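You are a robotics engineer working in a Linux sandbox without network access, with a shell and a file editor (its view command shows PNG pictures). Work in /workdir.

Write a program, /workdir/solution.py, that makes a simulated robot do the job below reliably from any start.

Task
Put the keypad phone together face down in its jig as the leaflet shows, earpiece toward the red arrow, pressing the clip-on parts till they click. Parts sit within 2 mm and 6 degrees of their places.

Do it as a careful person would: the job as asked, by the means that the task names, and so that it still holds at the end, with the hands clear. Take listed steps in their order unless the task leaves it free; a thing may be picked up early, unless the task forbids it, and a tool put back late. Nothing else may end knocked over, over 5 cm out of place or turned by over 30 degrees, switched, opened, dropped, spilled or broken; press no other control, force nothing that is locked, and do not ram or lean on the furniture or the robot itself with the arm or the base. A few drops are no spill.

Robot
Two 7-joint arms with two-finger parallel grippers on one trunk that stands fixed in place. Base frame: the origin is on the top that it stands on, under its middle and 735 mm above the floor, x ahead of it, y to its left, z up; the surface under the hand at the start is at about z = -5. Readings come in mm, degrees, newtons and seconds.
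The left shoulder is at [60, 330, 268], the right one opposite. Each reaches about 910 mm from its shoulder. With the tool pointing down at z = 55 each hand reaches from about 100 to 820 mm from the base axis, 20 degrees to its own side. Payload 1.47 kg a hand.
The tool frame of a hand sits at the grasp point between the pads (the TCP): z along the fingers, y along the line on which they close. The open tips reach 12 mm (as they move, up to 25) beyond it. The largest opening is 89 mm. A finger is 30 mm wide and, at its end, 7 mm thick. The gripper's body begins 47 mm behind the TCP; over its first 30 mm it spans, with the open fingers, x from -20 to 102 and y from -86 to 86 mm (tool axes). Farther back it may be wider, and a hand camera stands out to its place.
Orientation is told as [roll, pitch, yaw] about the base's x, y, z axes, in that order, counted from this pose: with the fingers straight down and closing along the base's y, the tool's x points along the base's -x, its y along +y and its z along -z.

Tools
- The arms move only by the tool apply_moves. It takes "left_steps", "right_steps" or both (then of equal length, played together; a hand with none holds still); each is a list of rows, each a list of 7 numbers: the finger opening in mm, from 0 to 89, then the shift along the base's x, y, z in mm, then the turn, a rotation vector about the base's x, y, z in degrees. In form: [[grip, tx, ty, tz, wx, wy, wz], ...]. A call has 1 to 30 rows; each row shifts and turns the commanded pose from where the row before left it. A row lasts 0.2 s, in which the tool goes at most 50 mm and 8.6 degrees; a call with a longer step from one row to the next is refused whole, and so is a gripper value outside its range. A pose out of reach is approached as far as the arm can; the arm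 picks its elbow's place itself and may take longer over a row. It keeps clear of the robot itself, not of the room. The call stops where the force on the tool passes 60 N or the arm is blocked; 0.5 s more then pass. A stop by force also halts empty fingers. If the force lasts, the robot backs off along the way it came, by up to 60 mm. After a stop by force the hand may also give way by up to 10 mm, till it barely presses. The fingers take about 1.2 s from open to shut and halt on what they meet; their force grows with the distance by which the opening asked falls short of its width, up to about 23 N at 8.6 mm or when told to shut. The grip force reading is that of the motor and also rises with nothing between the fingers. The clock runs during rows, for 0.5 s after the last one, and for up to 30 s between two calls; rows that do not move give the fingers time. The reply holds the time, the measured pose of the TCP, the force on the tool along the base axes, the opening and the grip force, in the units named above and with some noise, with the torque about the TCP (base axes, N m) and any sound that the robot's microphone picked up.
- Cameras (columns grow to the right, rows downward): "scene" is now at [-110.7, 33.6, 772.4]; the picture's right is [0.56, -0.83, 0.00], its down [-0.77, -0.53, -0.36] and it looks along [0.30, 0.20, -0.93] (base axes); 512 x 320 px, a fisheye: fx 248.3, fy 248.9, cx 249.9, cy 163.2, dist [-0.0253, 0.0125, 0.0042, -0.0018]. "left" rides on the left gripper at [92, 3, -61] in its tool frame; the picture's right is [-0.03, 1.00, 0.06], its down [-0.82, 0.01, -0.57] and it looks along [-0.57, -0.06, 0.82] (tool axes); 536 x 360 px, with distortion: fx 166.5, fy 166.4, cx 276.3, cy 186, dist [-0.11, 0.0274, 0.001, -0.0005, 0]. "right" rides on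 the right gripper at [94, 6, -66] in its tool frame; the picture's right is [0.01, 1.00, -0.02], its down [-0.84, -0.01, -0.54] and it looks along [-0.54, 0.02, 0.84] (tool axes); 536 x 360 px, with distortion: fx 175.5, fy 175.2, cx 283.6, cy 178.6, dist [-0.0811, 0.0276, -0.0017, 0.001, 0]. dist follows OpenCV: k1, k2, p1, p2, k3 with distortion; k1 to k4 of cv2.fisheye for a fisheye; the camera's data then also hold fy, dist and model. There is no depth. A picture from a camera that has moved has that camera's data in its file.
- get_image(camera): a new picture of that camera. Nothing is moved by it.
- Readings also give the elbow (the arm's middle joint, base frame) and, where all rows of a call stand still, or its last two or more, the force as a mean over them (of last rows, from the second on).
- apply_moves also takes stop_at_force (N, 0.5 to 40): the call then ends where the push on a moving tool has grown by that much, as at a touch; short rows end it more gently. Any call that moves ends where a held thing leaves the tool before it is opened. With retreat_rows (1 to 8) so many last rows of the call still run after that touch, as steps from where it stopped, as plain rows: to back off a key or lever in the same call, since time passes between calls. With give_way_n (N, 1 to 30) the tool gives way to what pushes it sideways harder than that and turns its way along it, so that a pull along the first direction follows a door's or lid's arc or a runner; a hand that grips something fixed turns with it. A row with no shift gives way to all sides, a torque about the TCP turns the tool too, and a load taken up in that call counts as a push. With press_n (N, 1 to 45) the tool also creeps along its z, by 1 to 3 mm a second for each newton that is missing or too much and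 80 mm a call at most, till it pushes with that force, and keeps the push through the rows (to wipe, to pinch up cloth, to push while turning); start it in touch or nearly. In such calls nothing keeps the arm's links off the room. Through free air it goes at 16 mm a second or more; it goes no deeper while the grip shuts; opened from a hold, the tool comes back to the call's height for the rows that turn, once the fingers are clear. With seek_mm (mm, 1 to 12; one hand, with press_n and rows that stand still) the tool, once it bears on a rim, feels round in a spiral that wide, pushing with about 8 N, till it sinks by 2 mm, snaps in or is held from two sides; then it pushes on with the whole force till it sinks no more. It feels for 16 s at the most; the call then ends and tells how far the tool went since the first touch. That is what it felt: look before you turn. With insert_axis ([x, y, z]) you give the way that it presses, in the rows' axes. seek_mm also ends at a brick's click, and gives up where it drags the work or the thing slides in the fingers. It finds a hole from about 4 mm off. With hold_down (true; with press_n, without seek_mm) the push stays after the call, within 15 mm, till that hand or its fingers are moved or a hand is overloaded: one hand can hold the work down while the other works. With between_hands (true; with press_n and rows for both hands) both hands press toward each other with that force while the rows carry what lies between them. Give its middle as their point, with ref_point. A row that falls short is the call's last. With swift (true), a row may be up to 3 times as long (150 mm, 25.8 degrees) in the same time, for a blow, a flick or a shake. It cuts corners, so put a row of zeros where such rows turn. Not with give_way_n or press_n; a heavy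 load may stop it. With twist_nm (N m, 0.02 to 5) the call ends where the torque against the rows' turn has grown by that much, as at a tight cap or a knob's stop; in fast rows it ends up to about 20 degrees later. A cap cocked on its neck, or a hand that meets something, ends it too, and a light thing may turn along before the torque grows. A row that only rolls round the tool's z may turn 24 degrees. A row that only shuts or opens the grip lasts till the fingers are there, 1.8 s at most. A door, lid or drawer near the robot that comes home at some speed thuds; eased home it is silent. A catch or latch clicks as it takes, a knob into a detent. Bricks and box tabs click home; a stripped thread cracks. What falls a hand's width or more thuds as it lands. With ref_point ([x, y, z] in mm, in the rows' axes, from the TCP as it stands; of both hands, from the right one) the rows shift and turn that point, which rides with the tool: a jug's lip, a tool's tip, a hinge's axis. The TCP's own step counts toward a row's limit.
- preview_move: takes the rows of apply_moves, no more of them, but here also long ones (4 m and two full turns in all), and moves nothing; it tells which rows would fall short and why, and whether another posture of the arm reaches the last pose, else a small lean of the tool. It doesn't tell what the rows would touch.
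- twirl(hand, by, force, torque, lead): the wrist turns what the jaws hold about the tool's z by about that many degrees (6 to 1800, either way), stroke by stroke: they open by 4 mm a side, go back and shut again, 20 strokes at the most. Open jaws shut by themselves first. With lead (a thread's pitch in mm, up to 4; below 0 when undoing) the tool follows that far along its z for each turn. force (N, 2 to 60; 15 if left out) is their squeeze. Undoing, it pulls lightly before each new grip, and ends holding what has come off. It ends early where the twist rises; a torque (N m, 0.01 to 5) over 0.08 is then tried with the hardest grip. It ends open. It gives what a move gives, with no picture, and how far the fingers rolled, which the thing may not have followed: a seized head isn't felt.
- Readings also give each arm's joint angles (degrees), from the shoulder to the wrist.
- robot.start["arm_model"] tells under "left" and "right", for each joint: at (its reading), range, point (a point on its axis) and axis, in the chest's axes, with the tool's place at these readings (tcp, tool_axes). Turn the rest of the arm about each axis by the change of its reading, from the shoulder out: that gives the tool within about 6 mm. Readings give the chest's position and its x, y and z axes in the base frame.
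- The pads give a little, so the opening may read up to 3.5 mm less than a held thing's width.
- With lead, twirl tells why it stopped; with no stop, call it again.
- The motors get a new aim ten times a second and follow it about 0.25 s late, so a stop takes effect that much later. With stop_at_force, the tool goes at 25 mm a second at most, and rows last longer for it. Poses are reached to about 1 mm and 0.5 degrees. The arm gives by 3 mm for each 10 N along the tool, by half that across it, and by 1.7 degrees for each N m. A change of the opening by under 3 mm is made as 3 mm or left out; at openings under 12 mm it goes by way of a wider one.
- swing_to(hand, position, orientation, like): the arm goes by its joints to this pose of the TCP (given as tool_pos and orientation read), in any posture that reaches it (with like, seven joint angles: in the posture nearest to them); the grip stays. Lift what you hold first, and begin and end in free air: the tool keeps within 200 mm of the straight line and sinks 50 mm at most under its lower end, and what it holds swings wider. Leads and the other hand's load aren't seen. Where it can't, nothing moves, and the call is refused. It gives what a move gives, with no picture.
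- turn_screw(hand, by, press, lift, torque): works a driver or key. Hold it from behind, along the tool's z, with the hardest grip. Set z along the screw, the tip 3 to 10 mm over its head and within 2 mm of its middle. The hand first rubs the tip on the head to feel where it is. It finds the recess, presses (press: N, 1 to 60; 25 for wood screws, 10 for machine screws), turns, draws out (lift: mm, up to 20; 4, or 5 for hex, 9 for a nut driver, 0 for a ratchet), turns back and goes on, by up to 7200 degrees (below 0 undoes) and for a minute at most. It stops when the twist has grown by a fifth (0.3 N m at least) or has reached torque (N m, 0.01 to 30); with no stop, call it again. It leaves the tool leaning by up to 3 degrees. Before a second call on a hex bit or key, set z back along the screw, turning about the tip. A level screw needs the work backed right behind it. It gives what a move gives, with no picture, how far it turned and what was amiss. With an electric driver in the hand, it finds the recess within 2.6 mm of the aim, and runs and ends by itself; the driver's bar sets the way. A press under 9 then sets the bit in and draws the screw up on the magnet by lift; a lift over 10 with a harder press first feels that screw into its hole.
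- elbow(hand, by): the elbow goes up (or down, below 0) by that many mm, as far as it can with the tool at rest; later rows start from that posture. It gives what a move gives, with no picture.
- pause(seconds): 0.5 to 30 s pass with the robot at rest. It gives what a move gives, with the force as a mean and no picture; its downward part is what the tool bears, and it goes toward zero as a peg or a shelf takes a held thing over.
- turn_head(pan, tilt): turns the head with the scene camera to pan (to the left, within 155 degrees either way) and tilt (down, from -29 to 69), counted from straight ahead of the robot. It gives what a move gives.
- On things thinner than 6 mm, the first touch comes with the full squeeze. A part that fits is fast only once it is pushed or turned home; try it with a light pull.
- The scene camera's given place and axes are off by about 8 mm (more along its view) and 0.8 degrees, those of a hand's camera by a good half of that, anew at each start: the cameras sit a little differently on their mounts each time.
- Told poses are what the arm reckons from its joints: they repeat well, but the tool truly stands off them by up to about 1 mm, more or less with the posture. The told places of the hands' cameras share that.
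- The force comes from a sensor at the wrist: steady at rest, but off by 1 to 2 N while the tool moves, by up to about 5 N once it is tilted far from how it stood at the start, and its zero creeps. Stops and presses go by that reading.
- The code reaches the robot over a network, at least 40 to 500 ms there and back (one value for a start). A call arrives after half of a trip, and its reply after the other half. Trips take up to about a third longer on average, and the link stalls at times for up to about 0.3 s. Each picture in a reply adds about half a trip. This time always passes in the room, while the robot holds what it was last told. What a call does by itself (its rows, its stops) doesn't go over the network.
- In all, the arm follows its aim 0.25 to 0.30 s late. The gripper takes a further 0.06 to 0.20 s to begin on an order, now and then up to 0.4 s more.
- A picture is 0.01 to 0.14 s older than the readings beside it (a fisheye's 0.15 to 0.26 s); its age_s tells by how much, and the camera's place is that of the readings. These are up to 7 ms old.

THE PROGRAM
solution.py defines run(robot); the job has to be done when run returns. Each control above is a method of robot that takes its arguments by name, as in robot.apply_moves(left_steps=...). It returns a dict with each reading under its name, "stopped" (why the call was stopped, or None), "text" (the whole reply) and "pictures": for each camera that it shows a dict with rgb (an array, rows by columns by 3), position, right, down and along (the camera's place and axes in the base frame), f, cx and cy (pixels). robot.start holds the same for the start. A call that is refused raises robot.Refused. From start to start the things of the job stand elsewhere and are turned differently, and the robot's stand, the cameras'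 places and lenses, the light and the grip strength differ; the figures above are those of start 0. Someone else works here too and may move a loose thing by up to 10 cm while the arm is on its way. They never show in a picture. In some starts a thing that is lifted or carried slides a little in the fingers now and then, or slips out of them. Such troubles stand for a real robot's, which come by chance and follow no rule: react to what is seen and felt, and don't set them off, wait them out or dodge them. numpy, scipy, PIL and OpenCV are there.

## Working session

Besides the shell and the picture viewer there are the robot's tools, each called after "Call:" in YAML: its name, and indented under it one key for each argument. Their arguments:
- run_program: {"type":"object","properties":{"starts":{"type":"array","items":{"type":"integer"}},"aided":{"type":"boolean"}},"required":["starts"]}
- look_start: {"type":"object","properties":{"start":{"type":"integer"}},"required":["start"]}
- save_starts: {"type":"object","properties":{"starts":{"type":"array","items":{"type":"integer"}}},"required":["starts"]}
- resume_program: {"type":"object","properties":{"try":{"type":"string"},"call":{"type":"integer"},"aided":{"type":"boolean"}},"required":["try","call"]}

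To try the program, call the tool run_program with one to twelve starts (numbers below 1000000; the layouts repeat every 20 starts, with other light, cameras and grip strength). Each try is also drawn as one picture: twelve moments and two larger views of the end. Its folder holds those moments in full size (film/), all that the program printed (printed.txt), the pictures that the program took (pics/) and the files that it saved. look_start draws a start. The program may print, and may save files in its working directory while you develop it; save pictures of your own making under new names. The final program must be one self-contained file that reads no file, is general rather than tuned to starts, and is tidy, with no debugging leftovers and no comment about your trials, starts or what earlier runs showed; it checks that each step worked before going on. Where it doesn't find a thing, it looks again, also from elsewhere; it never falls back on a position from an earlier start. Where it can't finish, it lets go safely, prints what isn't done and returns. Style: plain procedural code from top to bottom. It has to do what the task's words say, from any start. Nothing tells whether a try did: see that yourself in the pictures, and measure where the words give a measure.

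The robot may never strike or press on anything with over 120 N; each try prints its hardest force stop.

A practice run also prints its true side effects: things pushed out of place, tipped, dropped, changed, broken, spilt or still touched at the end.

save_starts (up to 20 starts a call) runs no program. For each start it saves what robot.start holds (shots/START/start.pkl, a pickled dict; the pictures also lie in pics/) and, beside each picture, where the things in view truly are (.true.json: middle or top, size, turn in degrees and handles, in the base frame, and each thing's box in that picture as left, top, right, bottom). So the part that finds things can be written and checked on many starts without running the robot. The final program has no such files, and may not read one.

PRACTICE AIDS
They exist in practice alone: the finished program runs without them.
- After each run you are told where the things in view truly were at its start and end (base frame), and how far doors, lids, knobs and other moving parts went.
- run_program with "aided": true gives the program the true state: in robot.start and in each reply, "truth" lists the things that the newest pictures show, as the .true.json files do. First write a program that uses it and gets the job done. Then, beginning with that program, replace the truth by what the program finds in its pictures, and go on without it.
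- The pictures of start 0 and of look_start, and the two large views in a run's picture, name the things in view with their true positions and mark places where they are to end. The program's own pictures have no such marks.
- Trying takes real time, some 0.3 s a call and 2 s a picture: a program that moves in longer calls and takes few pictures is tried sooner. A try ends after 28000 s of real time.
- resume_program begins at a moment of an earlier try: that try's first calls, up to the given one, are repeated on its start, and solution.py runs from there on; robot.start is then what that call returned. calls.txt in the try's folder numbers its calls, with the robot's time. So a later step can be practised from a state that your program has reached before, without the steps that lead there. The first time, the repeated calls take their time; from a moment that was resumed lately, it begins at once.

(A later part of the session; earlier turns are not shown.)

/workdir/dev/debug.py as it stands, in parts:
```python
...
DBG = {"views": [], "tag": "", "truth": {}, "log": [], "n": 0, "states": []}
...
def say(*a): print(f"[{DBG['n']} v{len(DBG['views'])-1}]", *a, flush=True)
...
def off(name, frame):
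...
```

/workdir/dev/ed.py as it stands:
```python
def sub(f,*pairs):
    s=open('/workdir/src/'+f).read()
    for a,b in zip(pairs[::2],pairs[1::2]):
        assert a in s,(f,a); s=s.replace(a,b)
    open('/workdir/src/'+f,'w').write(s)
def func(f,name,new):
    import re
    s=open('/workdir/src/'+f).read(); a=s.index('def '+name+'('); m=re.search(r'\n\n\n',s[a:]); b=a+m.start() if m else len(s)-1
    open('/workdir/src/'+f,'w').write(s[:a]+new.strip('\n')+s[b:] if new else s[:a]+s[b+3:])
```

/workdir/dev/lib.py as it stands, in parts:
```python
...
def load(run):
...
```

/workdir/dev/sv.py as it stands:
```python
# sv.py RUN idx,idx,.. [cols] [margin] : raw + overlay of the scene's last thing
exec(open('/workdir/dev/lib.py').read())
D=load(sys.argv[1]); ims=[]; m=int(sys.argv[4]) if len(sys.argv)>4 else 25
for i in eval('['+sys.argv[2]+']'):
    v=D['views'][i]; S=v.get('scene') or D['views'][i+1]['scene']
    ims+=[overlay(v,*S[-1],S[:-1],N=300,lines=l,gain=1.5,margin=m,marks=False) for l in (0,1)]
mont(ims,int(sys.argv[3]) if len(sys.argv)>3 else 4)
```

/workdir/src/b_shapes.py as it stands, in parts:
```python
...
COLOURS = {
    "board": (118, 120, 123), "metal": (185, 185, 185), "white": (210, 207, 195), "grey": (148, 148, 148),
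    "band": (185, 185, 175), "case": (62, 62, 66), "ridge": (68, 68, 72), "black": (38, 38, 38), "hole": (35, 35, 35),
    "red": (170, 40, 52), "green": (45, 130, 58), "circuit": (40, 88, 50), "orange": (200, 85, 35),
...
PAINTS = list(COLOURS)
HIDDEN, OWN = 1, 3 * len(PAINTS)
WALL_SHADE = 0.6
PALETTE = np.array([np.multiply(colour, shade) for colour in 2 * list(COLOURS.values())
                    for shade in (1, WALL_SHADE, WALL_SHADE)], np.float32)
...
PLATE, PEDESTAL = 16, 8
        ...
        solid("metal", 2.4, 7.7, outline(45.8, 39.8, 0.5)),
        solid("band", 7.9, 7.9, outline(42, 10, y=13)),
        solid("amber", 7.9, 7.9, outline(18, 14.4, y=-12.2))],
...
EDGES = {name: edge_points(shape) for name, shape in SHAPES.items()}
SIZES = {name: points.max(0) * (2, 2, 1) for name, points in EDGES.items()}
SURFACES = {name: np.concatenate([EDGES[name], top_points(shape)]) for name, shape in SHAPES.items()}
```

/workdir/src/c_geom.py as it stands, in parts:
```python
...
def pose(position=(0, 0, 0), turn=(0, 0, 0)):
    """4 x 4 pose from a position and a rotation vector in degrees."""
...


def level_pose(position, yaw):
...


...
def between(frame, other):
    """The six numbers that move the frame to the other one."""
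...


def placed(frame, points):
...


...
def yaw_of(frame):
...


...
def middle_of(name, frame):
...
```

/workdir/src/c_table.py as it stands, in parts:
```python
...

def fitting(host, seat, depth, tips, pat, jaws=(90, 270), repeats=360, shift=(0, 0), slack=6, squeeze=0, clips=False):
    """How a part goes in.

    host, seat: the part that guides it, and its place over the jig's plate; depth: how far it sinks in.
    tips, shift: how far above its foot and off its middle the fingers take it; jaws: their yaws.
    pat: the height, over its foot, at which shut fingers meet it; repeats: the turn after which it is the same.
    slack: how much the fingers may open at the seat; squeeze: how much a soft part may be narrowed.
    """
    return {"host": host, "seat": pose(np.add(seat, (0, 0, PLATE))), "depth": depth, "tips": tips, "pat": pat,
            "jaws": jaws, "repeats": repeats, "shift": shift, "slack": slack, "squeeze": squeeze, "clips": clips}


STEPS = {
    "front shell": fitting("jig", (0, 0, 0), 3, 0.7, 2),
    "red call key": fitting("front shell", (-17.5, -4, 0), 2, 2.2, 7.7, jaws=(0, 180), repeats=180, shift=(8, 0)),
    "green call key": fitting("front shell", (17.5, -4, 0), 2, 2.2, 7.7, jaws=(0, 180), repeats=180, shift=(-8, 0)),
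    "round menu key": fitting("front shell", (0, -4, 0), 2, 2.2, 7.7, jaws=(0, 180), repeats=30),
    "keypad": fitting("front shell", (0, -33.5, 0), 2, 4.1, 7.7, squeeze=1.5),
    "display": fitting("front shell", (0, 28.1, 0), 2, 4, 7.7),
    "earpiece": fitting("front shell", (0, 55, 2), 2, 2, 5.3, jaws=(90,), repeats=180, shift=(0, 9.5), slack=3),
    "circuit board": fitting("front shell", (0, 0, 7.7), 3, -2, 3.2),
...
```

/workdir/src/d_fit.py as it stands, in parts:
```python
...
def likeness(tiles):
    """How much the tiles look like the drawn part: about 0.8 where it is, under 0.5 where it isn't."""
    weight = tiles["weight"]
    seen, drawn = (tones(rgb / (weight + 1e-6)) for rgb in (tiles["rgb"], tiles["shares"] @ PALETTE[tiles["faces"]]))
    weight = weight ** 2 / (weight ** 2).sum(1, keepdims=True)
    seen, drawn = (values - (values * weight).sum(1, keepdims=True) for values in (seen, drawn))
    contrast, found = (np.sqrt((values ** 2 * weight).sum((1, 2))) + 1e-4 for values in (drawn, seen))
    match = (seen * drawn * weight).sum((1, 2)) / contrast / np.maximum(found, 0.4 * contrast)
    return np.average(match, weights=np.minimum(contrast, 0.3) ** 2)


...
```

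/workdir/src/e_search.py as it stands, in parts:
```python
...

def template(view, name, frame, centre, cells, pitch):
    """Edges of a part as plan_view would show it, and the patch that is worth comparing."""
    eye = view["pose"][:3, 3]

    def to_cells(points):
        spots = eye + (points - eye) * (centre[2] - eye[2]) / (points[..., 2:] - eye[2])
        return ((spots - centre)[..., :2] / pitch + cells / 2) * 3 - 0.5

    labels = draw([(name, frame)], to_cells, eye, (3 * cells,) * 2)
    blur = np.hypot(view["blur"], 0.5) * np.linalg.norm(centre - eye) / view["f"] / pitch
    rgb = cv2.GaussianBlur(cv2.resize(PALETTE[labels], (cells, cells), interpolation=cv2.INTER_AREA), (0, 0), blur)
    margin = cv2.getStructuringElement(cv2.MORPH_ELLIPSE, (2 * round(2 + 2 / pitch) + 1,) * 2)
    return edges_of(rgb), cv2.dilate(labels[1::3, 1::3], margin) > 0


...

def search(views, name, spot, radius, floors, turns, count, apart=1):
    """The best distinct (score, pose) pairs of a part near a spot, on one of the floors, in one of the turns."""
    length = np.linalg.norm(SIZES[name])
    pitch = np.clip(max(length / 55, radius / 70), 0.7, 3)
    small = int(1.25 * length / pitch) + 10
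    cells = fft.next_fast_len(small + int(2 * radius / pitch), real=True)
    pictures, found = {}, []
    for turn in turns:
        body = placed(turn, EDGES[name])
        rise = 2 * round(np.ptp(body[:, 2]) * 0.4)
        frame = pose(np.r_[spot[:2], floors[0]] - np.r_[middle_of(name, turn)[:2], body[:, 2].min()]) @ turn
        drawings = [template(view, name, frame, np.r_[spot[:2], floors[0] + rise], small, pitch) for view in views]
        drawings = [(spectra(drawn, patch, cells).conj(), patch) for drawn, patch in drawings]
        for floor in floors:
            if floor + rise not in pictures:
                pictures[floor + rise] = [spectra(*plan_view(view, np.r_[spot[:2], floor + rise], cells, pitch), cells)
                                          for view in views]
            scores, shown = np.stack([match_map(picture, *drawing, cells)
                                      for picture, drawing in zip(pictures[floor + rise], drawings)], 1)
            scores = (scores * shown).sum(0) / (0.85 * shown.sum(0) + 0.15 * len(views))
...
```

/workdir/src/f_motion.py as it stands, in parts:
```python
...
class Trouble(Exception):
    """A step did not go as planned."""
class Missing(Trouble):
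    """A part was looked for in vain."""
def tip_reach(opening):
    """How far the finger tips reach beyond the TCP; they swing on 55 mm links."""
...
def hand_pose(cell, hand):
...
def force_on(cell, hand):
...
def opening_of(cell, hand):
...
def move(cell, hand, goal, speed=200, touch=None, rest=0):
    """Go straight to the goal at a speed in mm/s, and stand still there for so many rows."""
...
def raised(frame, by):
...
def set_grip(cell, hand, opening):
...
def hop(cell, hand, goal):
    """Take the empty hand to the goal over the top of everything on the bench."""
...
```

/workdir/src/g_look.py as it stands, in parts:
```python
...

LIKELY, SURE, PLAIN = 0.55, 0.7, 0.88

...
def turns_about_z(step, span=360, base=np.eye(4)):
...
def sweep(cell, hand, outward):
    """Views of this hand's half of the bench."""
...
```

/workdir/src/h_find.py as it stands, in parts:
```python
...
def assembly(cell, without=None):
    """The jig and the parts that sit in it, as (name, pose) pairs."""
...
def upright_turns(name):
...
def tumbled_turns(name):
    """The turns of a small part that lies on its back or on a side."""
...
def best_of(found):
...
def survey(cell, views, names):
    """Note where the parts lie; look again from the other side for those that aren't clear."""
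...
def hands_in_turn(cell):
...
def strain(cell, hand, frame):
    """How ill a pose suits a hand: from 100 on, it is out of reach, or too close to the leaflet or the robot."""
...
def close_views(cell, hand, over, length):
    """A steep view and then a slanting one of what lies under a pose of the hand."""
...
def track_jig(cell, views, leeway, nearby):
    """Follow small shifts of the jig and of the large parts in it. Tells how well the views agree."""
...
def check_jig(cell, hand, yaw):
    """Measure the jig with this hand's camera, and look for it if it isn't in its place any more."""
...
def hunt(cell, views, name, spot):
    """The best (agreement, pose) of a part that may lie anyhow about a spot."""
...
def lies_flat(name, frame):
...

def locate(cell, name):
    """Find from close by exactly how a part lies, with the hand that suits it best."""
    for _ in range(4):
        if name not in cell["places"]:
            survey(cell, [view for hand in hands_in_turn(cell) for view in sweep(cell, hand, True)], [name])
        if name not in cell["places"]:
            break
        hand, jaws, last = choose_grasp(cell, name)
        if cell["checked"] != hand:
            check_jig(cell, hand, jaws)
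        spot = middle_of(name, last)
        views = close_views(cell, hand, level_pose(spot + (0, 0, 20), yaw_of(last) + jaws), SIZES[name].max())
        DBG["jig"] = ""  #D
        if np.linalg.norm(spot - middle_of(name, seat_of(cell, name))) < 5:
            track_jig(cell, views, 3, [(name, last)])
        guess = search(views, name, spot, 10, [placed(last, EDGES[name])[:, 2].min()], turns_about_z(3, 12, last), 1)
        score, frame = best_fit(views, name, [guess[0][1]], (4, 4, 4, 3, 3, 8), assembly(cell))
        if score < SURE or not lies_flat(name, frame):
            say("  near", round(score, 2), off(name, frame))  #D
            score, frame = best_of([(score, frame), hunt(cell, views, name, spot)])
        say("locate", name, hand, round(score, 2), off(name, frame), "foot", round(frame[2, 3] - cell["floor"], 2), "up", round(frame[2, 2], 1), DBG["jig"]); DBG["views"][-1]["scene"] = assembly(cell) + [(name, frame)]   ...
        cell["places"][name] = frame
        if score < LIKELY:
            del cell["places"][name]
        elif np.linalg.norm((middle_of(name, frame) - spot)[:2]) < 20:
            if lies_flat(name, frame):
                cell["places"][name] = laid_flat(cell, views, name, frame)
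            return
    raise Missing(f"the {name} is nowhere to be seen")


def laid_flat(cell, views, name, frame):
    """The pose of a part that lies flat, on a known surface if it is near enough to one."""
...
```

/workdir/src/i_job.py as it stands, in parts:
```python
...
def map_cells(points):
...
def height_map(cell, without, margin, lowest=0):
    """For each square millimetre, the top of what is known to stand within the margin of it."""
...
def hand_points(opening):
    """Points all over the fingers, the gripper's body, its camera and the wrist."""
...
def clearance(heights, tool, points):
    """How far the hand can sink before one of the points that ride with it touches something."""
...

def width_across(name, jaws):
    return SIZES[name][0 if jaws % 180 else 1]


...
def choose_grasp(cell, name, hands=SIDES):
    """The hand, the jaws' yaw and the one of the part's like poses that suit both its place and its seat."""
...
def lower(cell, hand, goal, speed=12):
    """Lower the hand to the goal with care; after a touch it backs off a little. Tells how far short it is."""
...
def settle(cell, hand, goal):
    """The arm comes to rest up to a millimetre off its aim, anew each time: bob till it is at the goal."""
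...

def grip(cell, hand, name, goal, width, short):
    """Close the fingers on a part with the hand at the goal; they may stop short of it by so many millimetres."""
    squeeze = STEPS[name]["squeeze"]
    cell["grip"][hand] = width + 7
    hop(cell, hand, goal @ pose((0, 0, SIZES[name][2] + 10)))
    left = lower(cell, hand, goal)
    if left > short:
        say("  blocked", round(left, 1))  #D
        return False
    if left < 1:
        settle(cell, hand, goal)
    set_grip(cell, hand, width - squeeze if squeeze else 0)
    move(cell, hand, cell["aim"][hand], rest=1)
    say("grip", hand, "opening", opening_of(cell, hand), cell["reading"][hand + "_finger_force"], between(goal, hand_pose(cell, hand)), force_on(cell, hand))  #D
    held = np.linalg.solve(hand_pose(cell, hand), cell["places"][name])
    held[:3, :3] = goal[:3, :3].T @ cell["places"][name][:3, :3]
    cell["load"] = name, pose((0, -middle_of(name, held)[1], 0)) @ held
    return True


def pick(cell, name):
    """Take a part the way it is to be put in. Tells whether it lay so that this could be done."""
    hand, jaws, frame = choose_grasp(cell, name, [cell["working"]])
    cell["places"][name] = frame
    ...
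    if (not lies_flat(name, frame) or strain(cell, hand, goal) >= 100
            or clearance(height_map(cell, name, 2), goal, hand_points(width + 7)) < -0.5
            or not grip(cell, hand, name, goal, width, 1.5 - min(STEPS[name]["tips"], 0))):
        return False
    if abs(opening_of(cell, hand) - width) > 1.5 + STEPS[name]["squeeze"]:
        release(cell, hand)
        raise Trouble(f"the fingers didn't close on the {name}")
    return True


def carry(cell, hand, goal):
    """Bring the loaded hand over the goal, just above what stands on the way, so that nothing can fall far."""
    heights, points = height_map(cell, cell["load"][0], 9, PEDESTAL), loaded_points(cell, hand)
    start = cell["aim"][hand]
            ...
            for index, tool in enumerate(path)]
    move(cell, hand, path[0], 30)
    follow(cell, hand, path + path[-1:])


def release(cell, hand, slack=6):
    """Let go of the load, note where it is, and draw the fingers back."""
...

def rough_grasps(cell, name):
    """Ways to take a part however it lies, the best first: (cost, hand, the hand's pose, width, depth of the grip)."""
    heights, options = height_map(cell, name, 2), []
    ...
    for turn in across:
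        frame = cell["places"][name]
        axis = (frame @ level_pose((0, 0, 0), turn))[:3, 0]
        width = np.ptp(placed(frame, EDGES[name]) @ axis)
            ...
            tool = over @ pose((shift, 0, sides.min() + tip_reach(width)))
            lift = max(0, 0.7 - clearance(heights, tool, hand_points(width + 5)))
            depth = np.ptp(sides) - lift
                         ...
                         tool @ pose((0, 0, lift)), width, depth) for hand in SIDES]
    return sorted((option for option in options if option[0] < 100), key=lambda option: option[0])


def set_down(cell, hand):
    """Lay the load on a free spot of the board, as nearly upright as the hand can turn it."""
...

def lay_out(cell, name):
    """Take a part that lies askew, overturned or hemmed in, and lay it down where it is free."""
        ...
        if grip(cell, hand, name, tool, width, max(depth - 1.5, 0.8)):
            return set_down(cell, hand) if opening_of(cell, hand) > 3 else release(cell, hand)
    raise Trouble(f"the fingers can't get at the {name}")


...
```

View /workdir/pics/a.png

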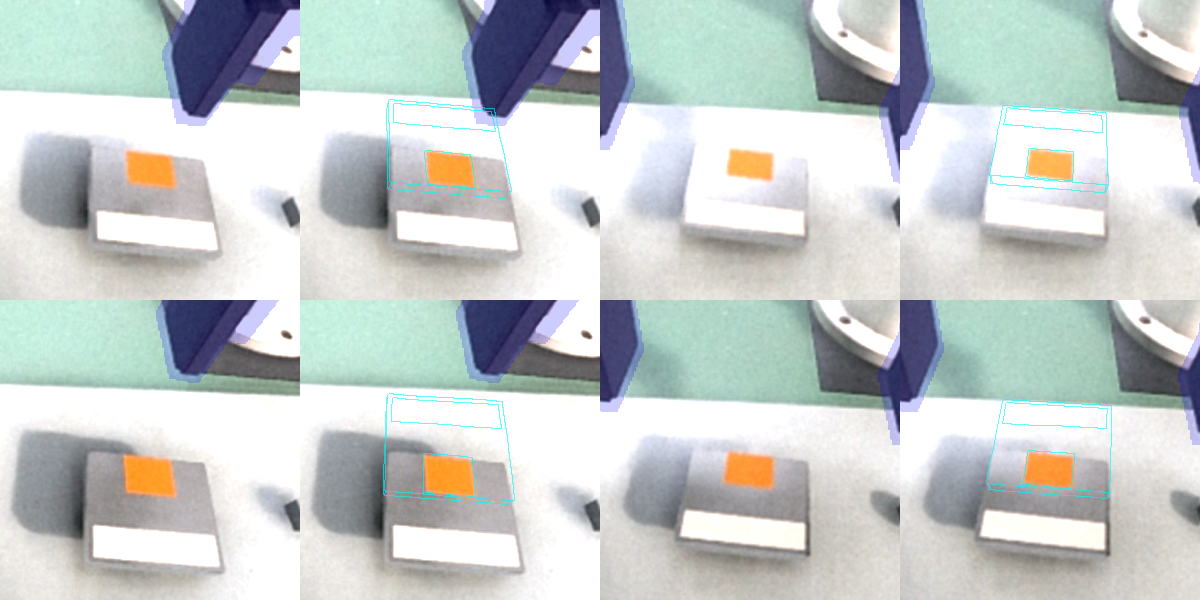

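```bash
cd /workdir && python3 - <<'EOF'
exec(open('/workdir/dev/ed.py').read())
sub('d_fit.py','''    return np.average(match, weights''','''    # Sun, shade and glare can reverse an edge between two pale faces.
    pale = (tiles["shares"] * (tiles["faces"] % OWN >= PALE)[:, None]).max((1, 2)) < 0.2
    match = np.maximum(match, -0.8 * match * pale)
    return np.average(match, weights''','about 0.8 where it is','about 0.9 where it is')
sub('b_shapes.py','HIDDEN, OWN = 1, 3 * len(PAINTS)','HIDDEN, PALE, OWN = 1, 3 * PAINTS.index("case"), 3 * len(PAINTS)')
EOF
cat > dev/t5.py <<'EOF'
# hunt test: t5.py RUN idx... (index of second close view)
exec(open('/workdir/dev/lib.py').read())
D=load(sys.argv[1]); C=pickle.loads(D['states'][0][2])
_bf=best_fit
def best_fit(*a):
    r=_bf(*a); print('     ',round(r[0],2),off(a[1],r[1]),round(r[1][2,2],1)); return r
PLAIN=2
for i in eval('['+sys.argv[2]+']'):
    V=D['views'][i-1:i+1]; S=V[1]['scene']; n,F=S[-1]; DBG['truth']=V[1]['truth']
    C['places']['jig']=S[0][1]; C['seated']={a:np.linalg.solve(S[0][1],b) for a,b in S[:-1]}; C['floor']=S[0][1][2,3]
    t=time.time(); s,f=hunt(C,V,n,middle_of(n,F)); print(i,n,round(s,2),off(n,f),round(time.time()-t,1))
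EOF
python3 dev/t5.py 016_start24 1,3,23,25,29 | sed 's/  */ /g'
```

```text
 0.76 [ -24. 1.7 0.9 -179.6 2.1 0. ] 1.0
 0.76 [-24. 1.9 1. 179.6 2. 0. ] 1.0
 0.78 [ 0.5 0.4 0.6 -0.9 0.3 0. ] 1.0
 0.46 [-9.3 11.7 3.4 87.6 23.2 0. ] 0.9
1 display 0.78 [ 0.5 0.4 0.6 -0.9 0.3 0. ] 2.8
 0.74 [ 0.7 -0. 0.9 -0.6 0.5 0. ] 1.0
 0.72 [-24.6 1.7 2.8 179.7 9.2 0. ] 1.0
 0.72 [ -24.6 1.1 1.7 -177.2 7. 0. ] 1.0
 0.46 [-9.7 11.3 2.2 87.6 26.2 0. ] 0.9
3 display 0.74 [ 0.7 -0. 0.9 -0.6 0.5 0. ] 2.9
 0.94 [ 0.3 -0.8 -0.1 -179.3 2.6 0. ] 1.0
 0.37 [-37.4 -5.9 2.2 177.7 19.5 0. ] 0.9
 0.56 [ -41.8 -10.2 0.9 -105.1 13.8 0. ] 1.0
 0.37 [ -3.2 -15.3 2.7 179.9 8.1 0. ] 1.0
 0.0 [-24.5 21.3 -19.3 88. 79. 0. ] -0.2
 0.0 [-25.3 21.5 -17.3 88. 79. 0. ] 0.2
 0.0 [-25.2 22. -19.3 88. 79. 0. ] 0.2
 0.0 [-25.5 21.5 -19.3 88. 79. 0. ] -0.2
23 earpiece 0.94 [ 0.3 -0.8 -0.1 -179.3 2.6 0. ] 3.6
 0.69 [ -53.5 11.5 1.7 -178.6 9.1 0. ] 1.0
 0.53 [ 30.5 30.3 -19.2 170.6 25.1 0. ] 0.9
 0.61 [-53.7 -22. 2.7 178.3 7.4 0. ] 1.0
 0.55 [ 27.7 -48.7 -21.8 -176.9 30.3 0. ] 0.9
 0.0 [-38.3 22. -15.3 87. 79. 0. ] 0.2
 0.0 [-38.3 22. -17.3 87. 79. 0. ] -0.2
 0.0 [-42.9 -36. -19.3 -93. 79. 0. ] -0.2
 0.0 [-43. -36. -19.3 -93. 79. 0. ] 0.2
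25 earpiece 0.69 [ -53.5 11.5 1.7 -178.6 9.1 0. ] 3.5
 0.66 [-52. 11.6 3.6 170.2 8.5 0. ] 1.0
 0.61 [ 30.4 31.7 -20.3 170.7 28.9 0. ] 0.9
 0.63 [ -55.7 -22.9 -0.7 -178.4 22.2 0. ] 0.9
 0.54 [ 29.2 5.2 -21.8 177.2 30.8 0. ] 0.9
 0.65 [ -54.7 -21.9 -1. -173.9 69.6 0. ] 0.3
 0.0 [-46.1 22.8 -19.3 88. 79. 0. ] 0.2
 0.0 [-35.3 21.9 -15.3 88. 79. 0. ] 0.2
 0.0 [-44. 21.9 -17.3 88. 79. 0. ] -0.2
29 earpiece 0.66 [-52. 11.6 3.6 170.2 8.5 0. ] 3.6
```

```bash
cd /workdir && python3 dev/sv.py 016_start24 22,23,24,25,30,31 4 45
```

```text
(no output)
```

View /workdir/pics/a.png

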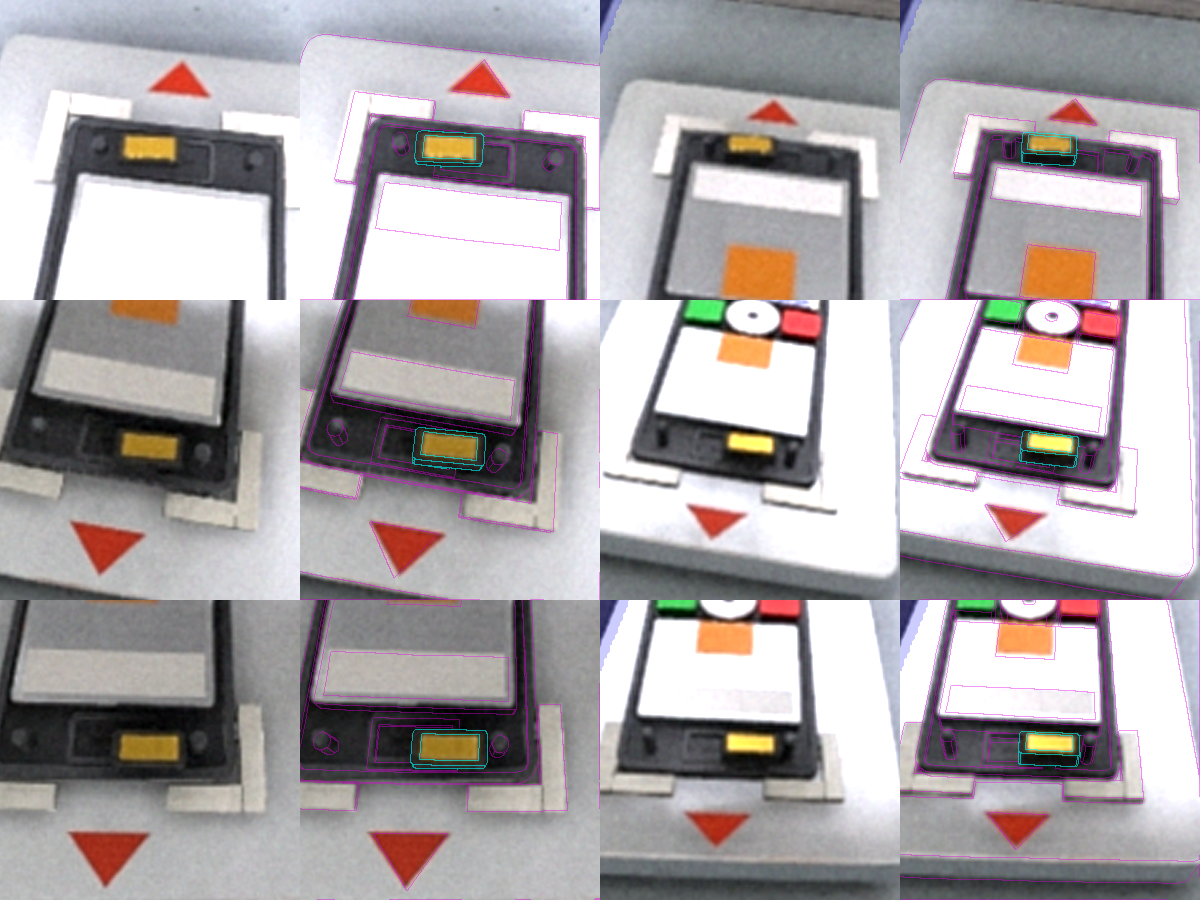

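```bash
cd /workdir && python3 - <<'EOF'
exec(open('/workdir/dev/ed.py').read())
sub('b_shapes.py','"band": (185, 185, 175), ','','solid("band", 7.9','solid("white", 7.9','"metal": (185, 185, 185)','"metal": (170, 170, 170)')
sub('d_fit.py','np.minimum(contrast, 0.3) ** 2','np.minimum(contrast, 0.15) ** 2')
sub('e_search.py','def template(view, name, frame, centre, cells, pitch):','def template(view, name, frame, centre, cells, pitch, ground):',
'''    rgb = cv2.GaussianBlur(cv2.resize(PALETTE[labels], (cells, cells), interpolation=cv2.INTER_AREA), (0, 0), blur)
''','''    rgb = PALETTE[np.maximum(labels, 3 * PAINTS.index(ground))]
    rgb = cv2.GaussianBlur(cv2.resize(rgb, (cells, cells), interpolation=cv2.INTER_AREA), (0, 0), blur)
''','count, apart=1):','count, ground="board", apart=1):',
'''        drawings = [template(view, name, frame, np.r_[spot[:2], floors[0] + rise], small, pitch) for view in views]
''','''        drawings = [template(view, name, frame, np.r_[spot[:2], floors[0] + rise], small, pitch, ground)
                    for view in views]
''')
func('h_find.py','hunt','''
def rests(cell, heights, name, frame):
    """Whether a part can lie like this: neither sunk into other things nor floating over them."""
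    solid = cv2.erode(heights, np.ones((9, 9)))
    solid[solid < cell["floor"] + PEDESTAL + 1] = cell["floor"] - 8
    points = np.concatenate([EDGES[name], SURFACES[name] * (1, 1, 0)])
    return (clearance(solid, frame, points) > -3
            and clearance(np.maximum(heights, cell["floor"] + PEDESTAL), frame, points) < 3)


def hunt(cell, views, name, last):
    """The best (agreement, pose) of a part, where it was last or lying anyhow about there."""
    spot, heights, around = middle_of(name, last), height_map(cell, name, 2), assembly(cell)

    def judged(guesses, leeway):
        score, frame = best_fit(views, name, [guess for _, guess in guesses], leeway, around)
        return score * (1 if rests(cell, heights, name, frame) else 0.7), frame

    found = [judged(search(views, name, spot, 10, [placed(last, EDGES[name])[:, 2].min()],
                           turns_about_z(3, 12, last), 1), (4, 4, 4, 3, 3, 8))]
    if found[0][0] > SURE and lies_flat(name, found[0][1]):
        return found[0]
    say("  near", round(found[0][0], 2), off(name, found[0][1]))  #D
    leans = [pose(turn=np.multiply(axis, size)) for axis in [(1, 0, 0), (0, 1, 0)] for size in (-24, -11, 11, 24)]
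    rough = [(*pair, ground) for turns in (upright_turns(name), tumbled_turns(name)) for ground in ("board", "case")
             for pair in search(views[:1], name, spot, 60, cell["floor"] + np.array([12, 2, 22]), turns, 3, ground)]
    for _, frame, ground in sorted(rough, key=lambda entry: -entry[0])[:8]:
        under = heights[map_cells(placed(frame, SURFACES[name]))]
        floors = np.arange(max(under.min() - 8, cell["floor"]), max(under.max(), cell["floor"] + PEDESTAL) + 3, 2)
        found.append(judged(search(views, name, middle_of(name, frame), 12, floors, [frame, *(frame @ leans)],
                                   2, ground, apart=0.25), (4, 4, 4, 9, 9, 9)))
        say("     ", ground, round(_, 2), round(found[-1][0], 2), off(name, found[-1][1]), round(found[-1][1][2, 2], 1)) if DBG.get("verbose") else 0  #D
        if found[-1][0] > PLAIN:
            break
    return best_of(found)
''')
func('h_find.py','locate','''
def locate(cell, name):
    """Find from close by exactly how a part lies, with the hand that suits it best."""
    for _ in range(4):
        if name not in cell["places"]:
            survey(cell, [view for hand in hands_in_turn(cell) for view in sweep(cell, hand, True)], [name])
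        if name not in cell["places"]:
            break
        hand, jaws, last = choose_grasp(cell, name)
        if cell["checked"] != hand:
            check_jig(cell, hand, jaws)
        spot, views, frame = middle_of(name, last), [], last
        first, *rest = [level_pose(spot + (0, 0, 20), yaw_of(last) + jaws + turn) for turn in (0, 90, -90, 180)]
        second = min(rest, key=lambda over: strain(cell, hand, over) // 30)
        for over in sorted([first, second], key=lambda over: strain(cell, hand, over) // 100):
            views = close_views(cell, hand, over, SIZES[name].max()) + views
            DBG["jig"] = ""  #D
            if np.all(np.abs(placed(np.linalg.inv(cell["places"]["jig"]), spot)) < (50, 85, 60)):
                track_jig(cell, views, 3, [(name, frame)])
            score, frame = hunt(cell, views, name, frame)
            say("locate", name, hand, round(score, 2), off(name, frame), "foot", round(frame[2, 3] - cell["floor"], 2), "" if frame[2, 2] > 0.9 else round(frame[2, 2], 1), DBG["jig"]); DBG["views"][-1]["scene"] = assembly(cell) + [(name, frame)]; DBG["views"][-1]["last"] = last  #D
            near = np.linalg.norm((middle_of(name, frame) - spot)[:2]) < 20
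            if score > SURE or (score > LIKELY and not near):
                break
        cell["places"][name] = laid_flat(cell, views, name, frame) if lies_flat(name, frame) else frame
        if score < LIKELY:
            del cell["places"][name]
        elif near:
            return
    raise Missing(f"the {name} is nowhere to be seen")
''')
sub('g_look.py','LIKELY, SURE, PLAIN = 0.55, 0.7, 0.88','LIKELY, SURE, PLAIN = 0.58, 0.72, 0.88')
func('i_job.py','grip','''
def grip(cell, hand, name, goal, width, short):
    """Close the fingers on a part at the goal, or so many millimetres short of it. Tells whether they got there."""
    squeeze, frame = STEPS[name]["squeeze"], cell["places"][name]
    cell["grip"][hand] = width + SPARE
    hop(cell, hand, goal @ pose((0, 0, SIZES[name][2] + 10)))
    left = lower(cell, hand, goal)
    if left > short:
        say("  blocked", round(left, 1))  #D
        return False
    if left < 1:
        settle(cell, hand, goal)
    set_grip(cell, hand, width - squeeze if squeeze else 0)
    move(cell, hand, cell["aim"][hand], rest=1)
    say("grip", hand, "opening", opening_of(cell, hand), cell["reading"][hand + "_finger_force"], between(goal, hand_pose(cell, hand)), force_on(cell, hand))  #D
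    held = np.linalg.solve(hand_pose(cell, hand), frame)
    held[:3, :3] = goal[:3, :3].T @ frame[:3, :3]
    cell["load"] = name, pose((0, -middle_of(name, held)[1], 0)) @ held
    if abs(opening_of(cell, hand) - width) > 2.5:
        release(cell, hand)
        raise Trouble(f"the fingers didn't close on the {name}")
    return True
''')
sub('i_job.py','hand_points(width + 7)','hand_points(width + SPARE - 3)','hand_points(width + 5)','hand_points(width + SPARE - 3)',
'def width_across','SPARE = 5\n\n\ndef width_across',
'''    if abs(opening_of(cell, hand) - width) > 1.5 + STEPS[name]["squeeze"]:
        release(cell, hand)
        raise Trouble(f"the fingers didn't close on the {name}")
''','''    if abs(opening_of(cell, hand) - width) > abs(opening_of(cell, hand) - width_across(name, jaws + 90)) + 0.1:
        release(cell, hand)
        cell["places"][name] = frame @ level_pose((0, 0, 0), 90)
        raise Trouble(f"the {name} lies crosswise")
''',
'''    move(cell, hand, path[0], 30)
''','''    if move(cell, hand, path[0], 20, touch=6):
        release(cell, hand)
        raise Trouble("the part is caught")
''',
'def rough_grasps(cell, name):','def rough_grasps(cell, name, frame):','''        frame = cell["places"][name]
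        axis''','''        axis''','rough_grasps(cell, name):\n        if len','rough_grasps(cell, name, cell["places"][name]):\n        if len',
'''            return set_down(cell, hand) if opening_of(cell, hand) > 3 else release(cell, hand)
    raise Trouble(f"the fingers can't get at the {name}")
''','''            return set_down(cell, hand)
    drag(cell, cell["working"], name)
''','if option[0] < 100)','if option[0] < 100 and option[4] > 2)',
'def lay_out','''def drag(cell, hand, name):
    """Draw a part by a light touch on its top to where the fingers have more room."""
    frame, heights = cell["places"][name], height_map(cell, name, 2)
    solid = cv2.erode(heights, np.ones((7, 7)))
    top = np.r_[middle_of(name, frame)[:2], placed(frame, EDGES[name])[:, 2].max() + tip_reach(0)]

    def cost(shift):
        grasps = rough_grasps(cell, name, shift @ frame)
        return (grasps[0][0] if grasps else 100) + 50 * max(-1 - clearance(solid, shift @ frame, EDGES[name]), 0)

    ways = turns_about_z(45, 360, cell["places"]["jig"])
    shift = min((pose(8 * way[:3, 0]) for way in ways), key=cost)
    tool = min((level_pose(top, yaw_of(way)) for way in ways[::2]), key=lambda tool: strain(cell, hand, tool)
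               - 20 * min(1, *(clearance(heights, spot, hand_points(0)) for spot in (tool, shift @ tool))))
    say("drag", name, between(cell["places"]["jig"], shift @ cell["places"]["jig"])[:2], round(cost(shift)))  #D
    cell["grip"][hand] = 0
    hop(cell, hand, raised(tool, 8))
    if move(cell, hand, raised(tool, -4), 4, touch=3):
        move(cell, hand, raised(cell["aim"][hand], -0.8), 4)
        say("  drag", force_on(cell, hand))  #D
        move(cell, hand, shift @ cell["aim"][hand], 5, touch=6)
        say("  drag", force_on(cell, hand), between(tool, hand_pose(cell, hand)))  #D
        cell["places"][name] = shift @ frame
    move(cell, hand, raised(cell["aim"][hand], 8), 15)


def lay_out''',
'''    carry(cell, hand, goal)
    lower(cell, hand, raised(goal, depth + 3))
''','''    if STEPS[name]["lead"]:
        carry(cell, hand, pose(STEPS[name]["lead"] * cell["places"]["jig"][:3, 1]) @ goal)
    carry(cell, hand, goal)
    lower(cell, hand, raised(goal, depth + 3))
''')
sub('c_table.py','shift=(0, 0), slack=6, squeeze=0, clips=False):','shift=(0, 0), slack=6, lead=0, squeeze=0,\n            clips=False):',
'''squeeze: how much a soft part may be narrowed.
''','''lead: how far ahead of it its way in begins.
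    squeeze: how much a soft part may be narrowed; clips: whether it has to be pressed till it clicks.
''','"slack": slack, ','"slack": slack, "lead": lead,\n            ','slack=3)','slack=3,\n                        lead=20)')
sub('../dev/t5.py','''_bf=best_fit
def best_fit(*a):
    r=_bf(*a); print('     ',round(r[0],2),off(a[1],r[1]),round(r[1][2,2],1)); return r
PLAIN=2''','''PLAIN=SURE=2; DBG['verbose']=1''','hunt(C,V,n,middle_of(n,F))','hunt(C,V,n,V[1].get("last",F))',"    V=D['views']","    C=pickle.loads([s for s in D['states'] if s[0]<D['views'][i]['call']][-1][2])\n    V=D['views']")
EOF
python3 dev/t5.py 016_start24 1,25,29 | sed 's/  */ /g; s/^\[0 v-1\]//'; python3 -c "
import pickle
print([s[:2] for s in pickle.load(open('runs/016_start24/dbg.pkl','rb'))['states']])"; head -3 runs/016_start24/calls.txt | cut -c1-100
```

```text
 near 0.57 [ -24.1 1.8 0.7 -179.6 2. 0. ]
 board 0.6 0.76 [ 0.5 0.3 0.6 -0.8 0.3 0. ] 1.0
 board 0.54 0.61 [ -24.4 1.6 1.3 -178.6 4.5 0. ] 1.0
 board 0.53 0.57 [-24. 1.9 1. 179.6 2. 0. ] 1.0
 case 0.51 0.76 [ 0.5 0.4 0.6 -0.8 0.3 0. ] 1.0
 case 0.49 0.6 [ -24.3 1.7 1.3 -179.3 3.9 0. ] 1.0
 case 0.43 0.58 [-23.9 2.1 1. 179.3 4.4 0. ] 1.0
1 display 0.76 [ 0.5 0.3 0.6 -0.8 0.3 0. ] 3.7
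 near 0.68 [-0.1 -0.2 0.5 -0.7 1.5 0. ]
 board 0.73 0.0 [-38.3 21.3 -11.3 87. 79. 0. ] 0.2
 case 0.72 0.0 [-38.3 21.3 -11.3 87. 79. 0. ] 0.2
 board 0.71 0.0 [-39.4 -33.2 -9.3 -93. 79. 0. ] -0.2
 case 0.71 0.45 [ -7.5 -59.7 -6.7 -144.8 77.2 0. ] -0.2
 board 0.7 0.0 [-36.9 20.6 -9.3 87. 79. 0. ] -0.2
 case 0.7 0.0 [-38.8 -33.2 -9.3 -93. 79. 0. ] -0.2
 case 0.57 0.7 [ -0.2 -0.2 0.5 179.3 1. 0. ] 1.0
 board 0.46 0.68 [ -53.6 11.4 1.6 -178.7 9.1 0. ] 1.0
25 earpiece 0.7 [ -0.2 -0.2 0.5 179.3 1. 0. ] 3.3
 near 0.58 [-12.3 10.3 -2.6 -3.7 4.8 0. ]
 case 0.68 0.4 [ 33.8 31.9 -24.2 15.2 69.6 0. ] -0.3
 board 0.68 0.52 [-51.7 -21.9 5.2 63.1 87. 0. ] -0.1
 case 0.68 0.0 [-68.1 -23.2 -3.7 7.4 67.4 0. ] -0.4
 case 0.67 0.0 [-41.2 21.4 -11.3 88. 79. 0. ] 0.2
 board 0.67 0.0 [-41.2 21.4 -11.3 88. 79. 0. ] 0.2
 board 0.66 0.0 [-33.2 21.2 -11.3 88. 79. 0. ] 0.2
 case 0.6 0.66 [ 0.4 0.3 1. -179.9 0.4 0. ] 1.0
 board 0.5 0.43 [ 35.4 24.9 -6.2 176.1 16. 0. ] 1.0
29 earpiece 0.66 [ 0.4 0.3 1. -179.9 0.4 0. ] 3.4
[(333, 'display'), (335, 'display'), (370, 'display'), (413, 'display'), (424, 'earpiece'), (446, 'earpiece'), (471, 'earpiece'), (487, 'earpiece'), (503, 'earpiece'), (521, 'earpiece')]
1 3.2 s apply_moves
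2 6.4 s apply_moves
3 9.2 s apply_moves
```

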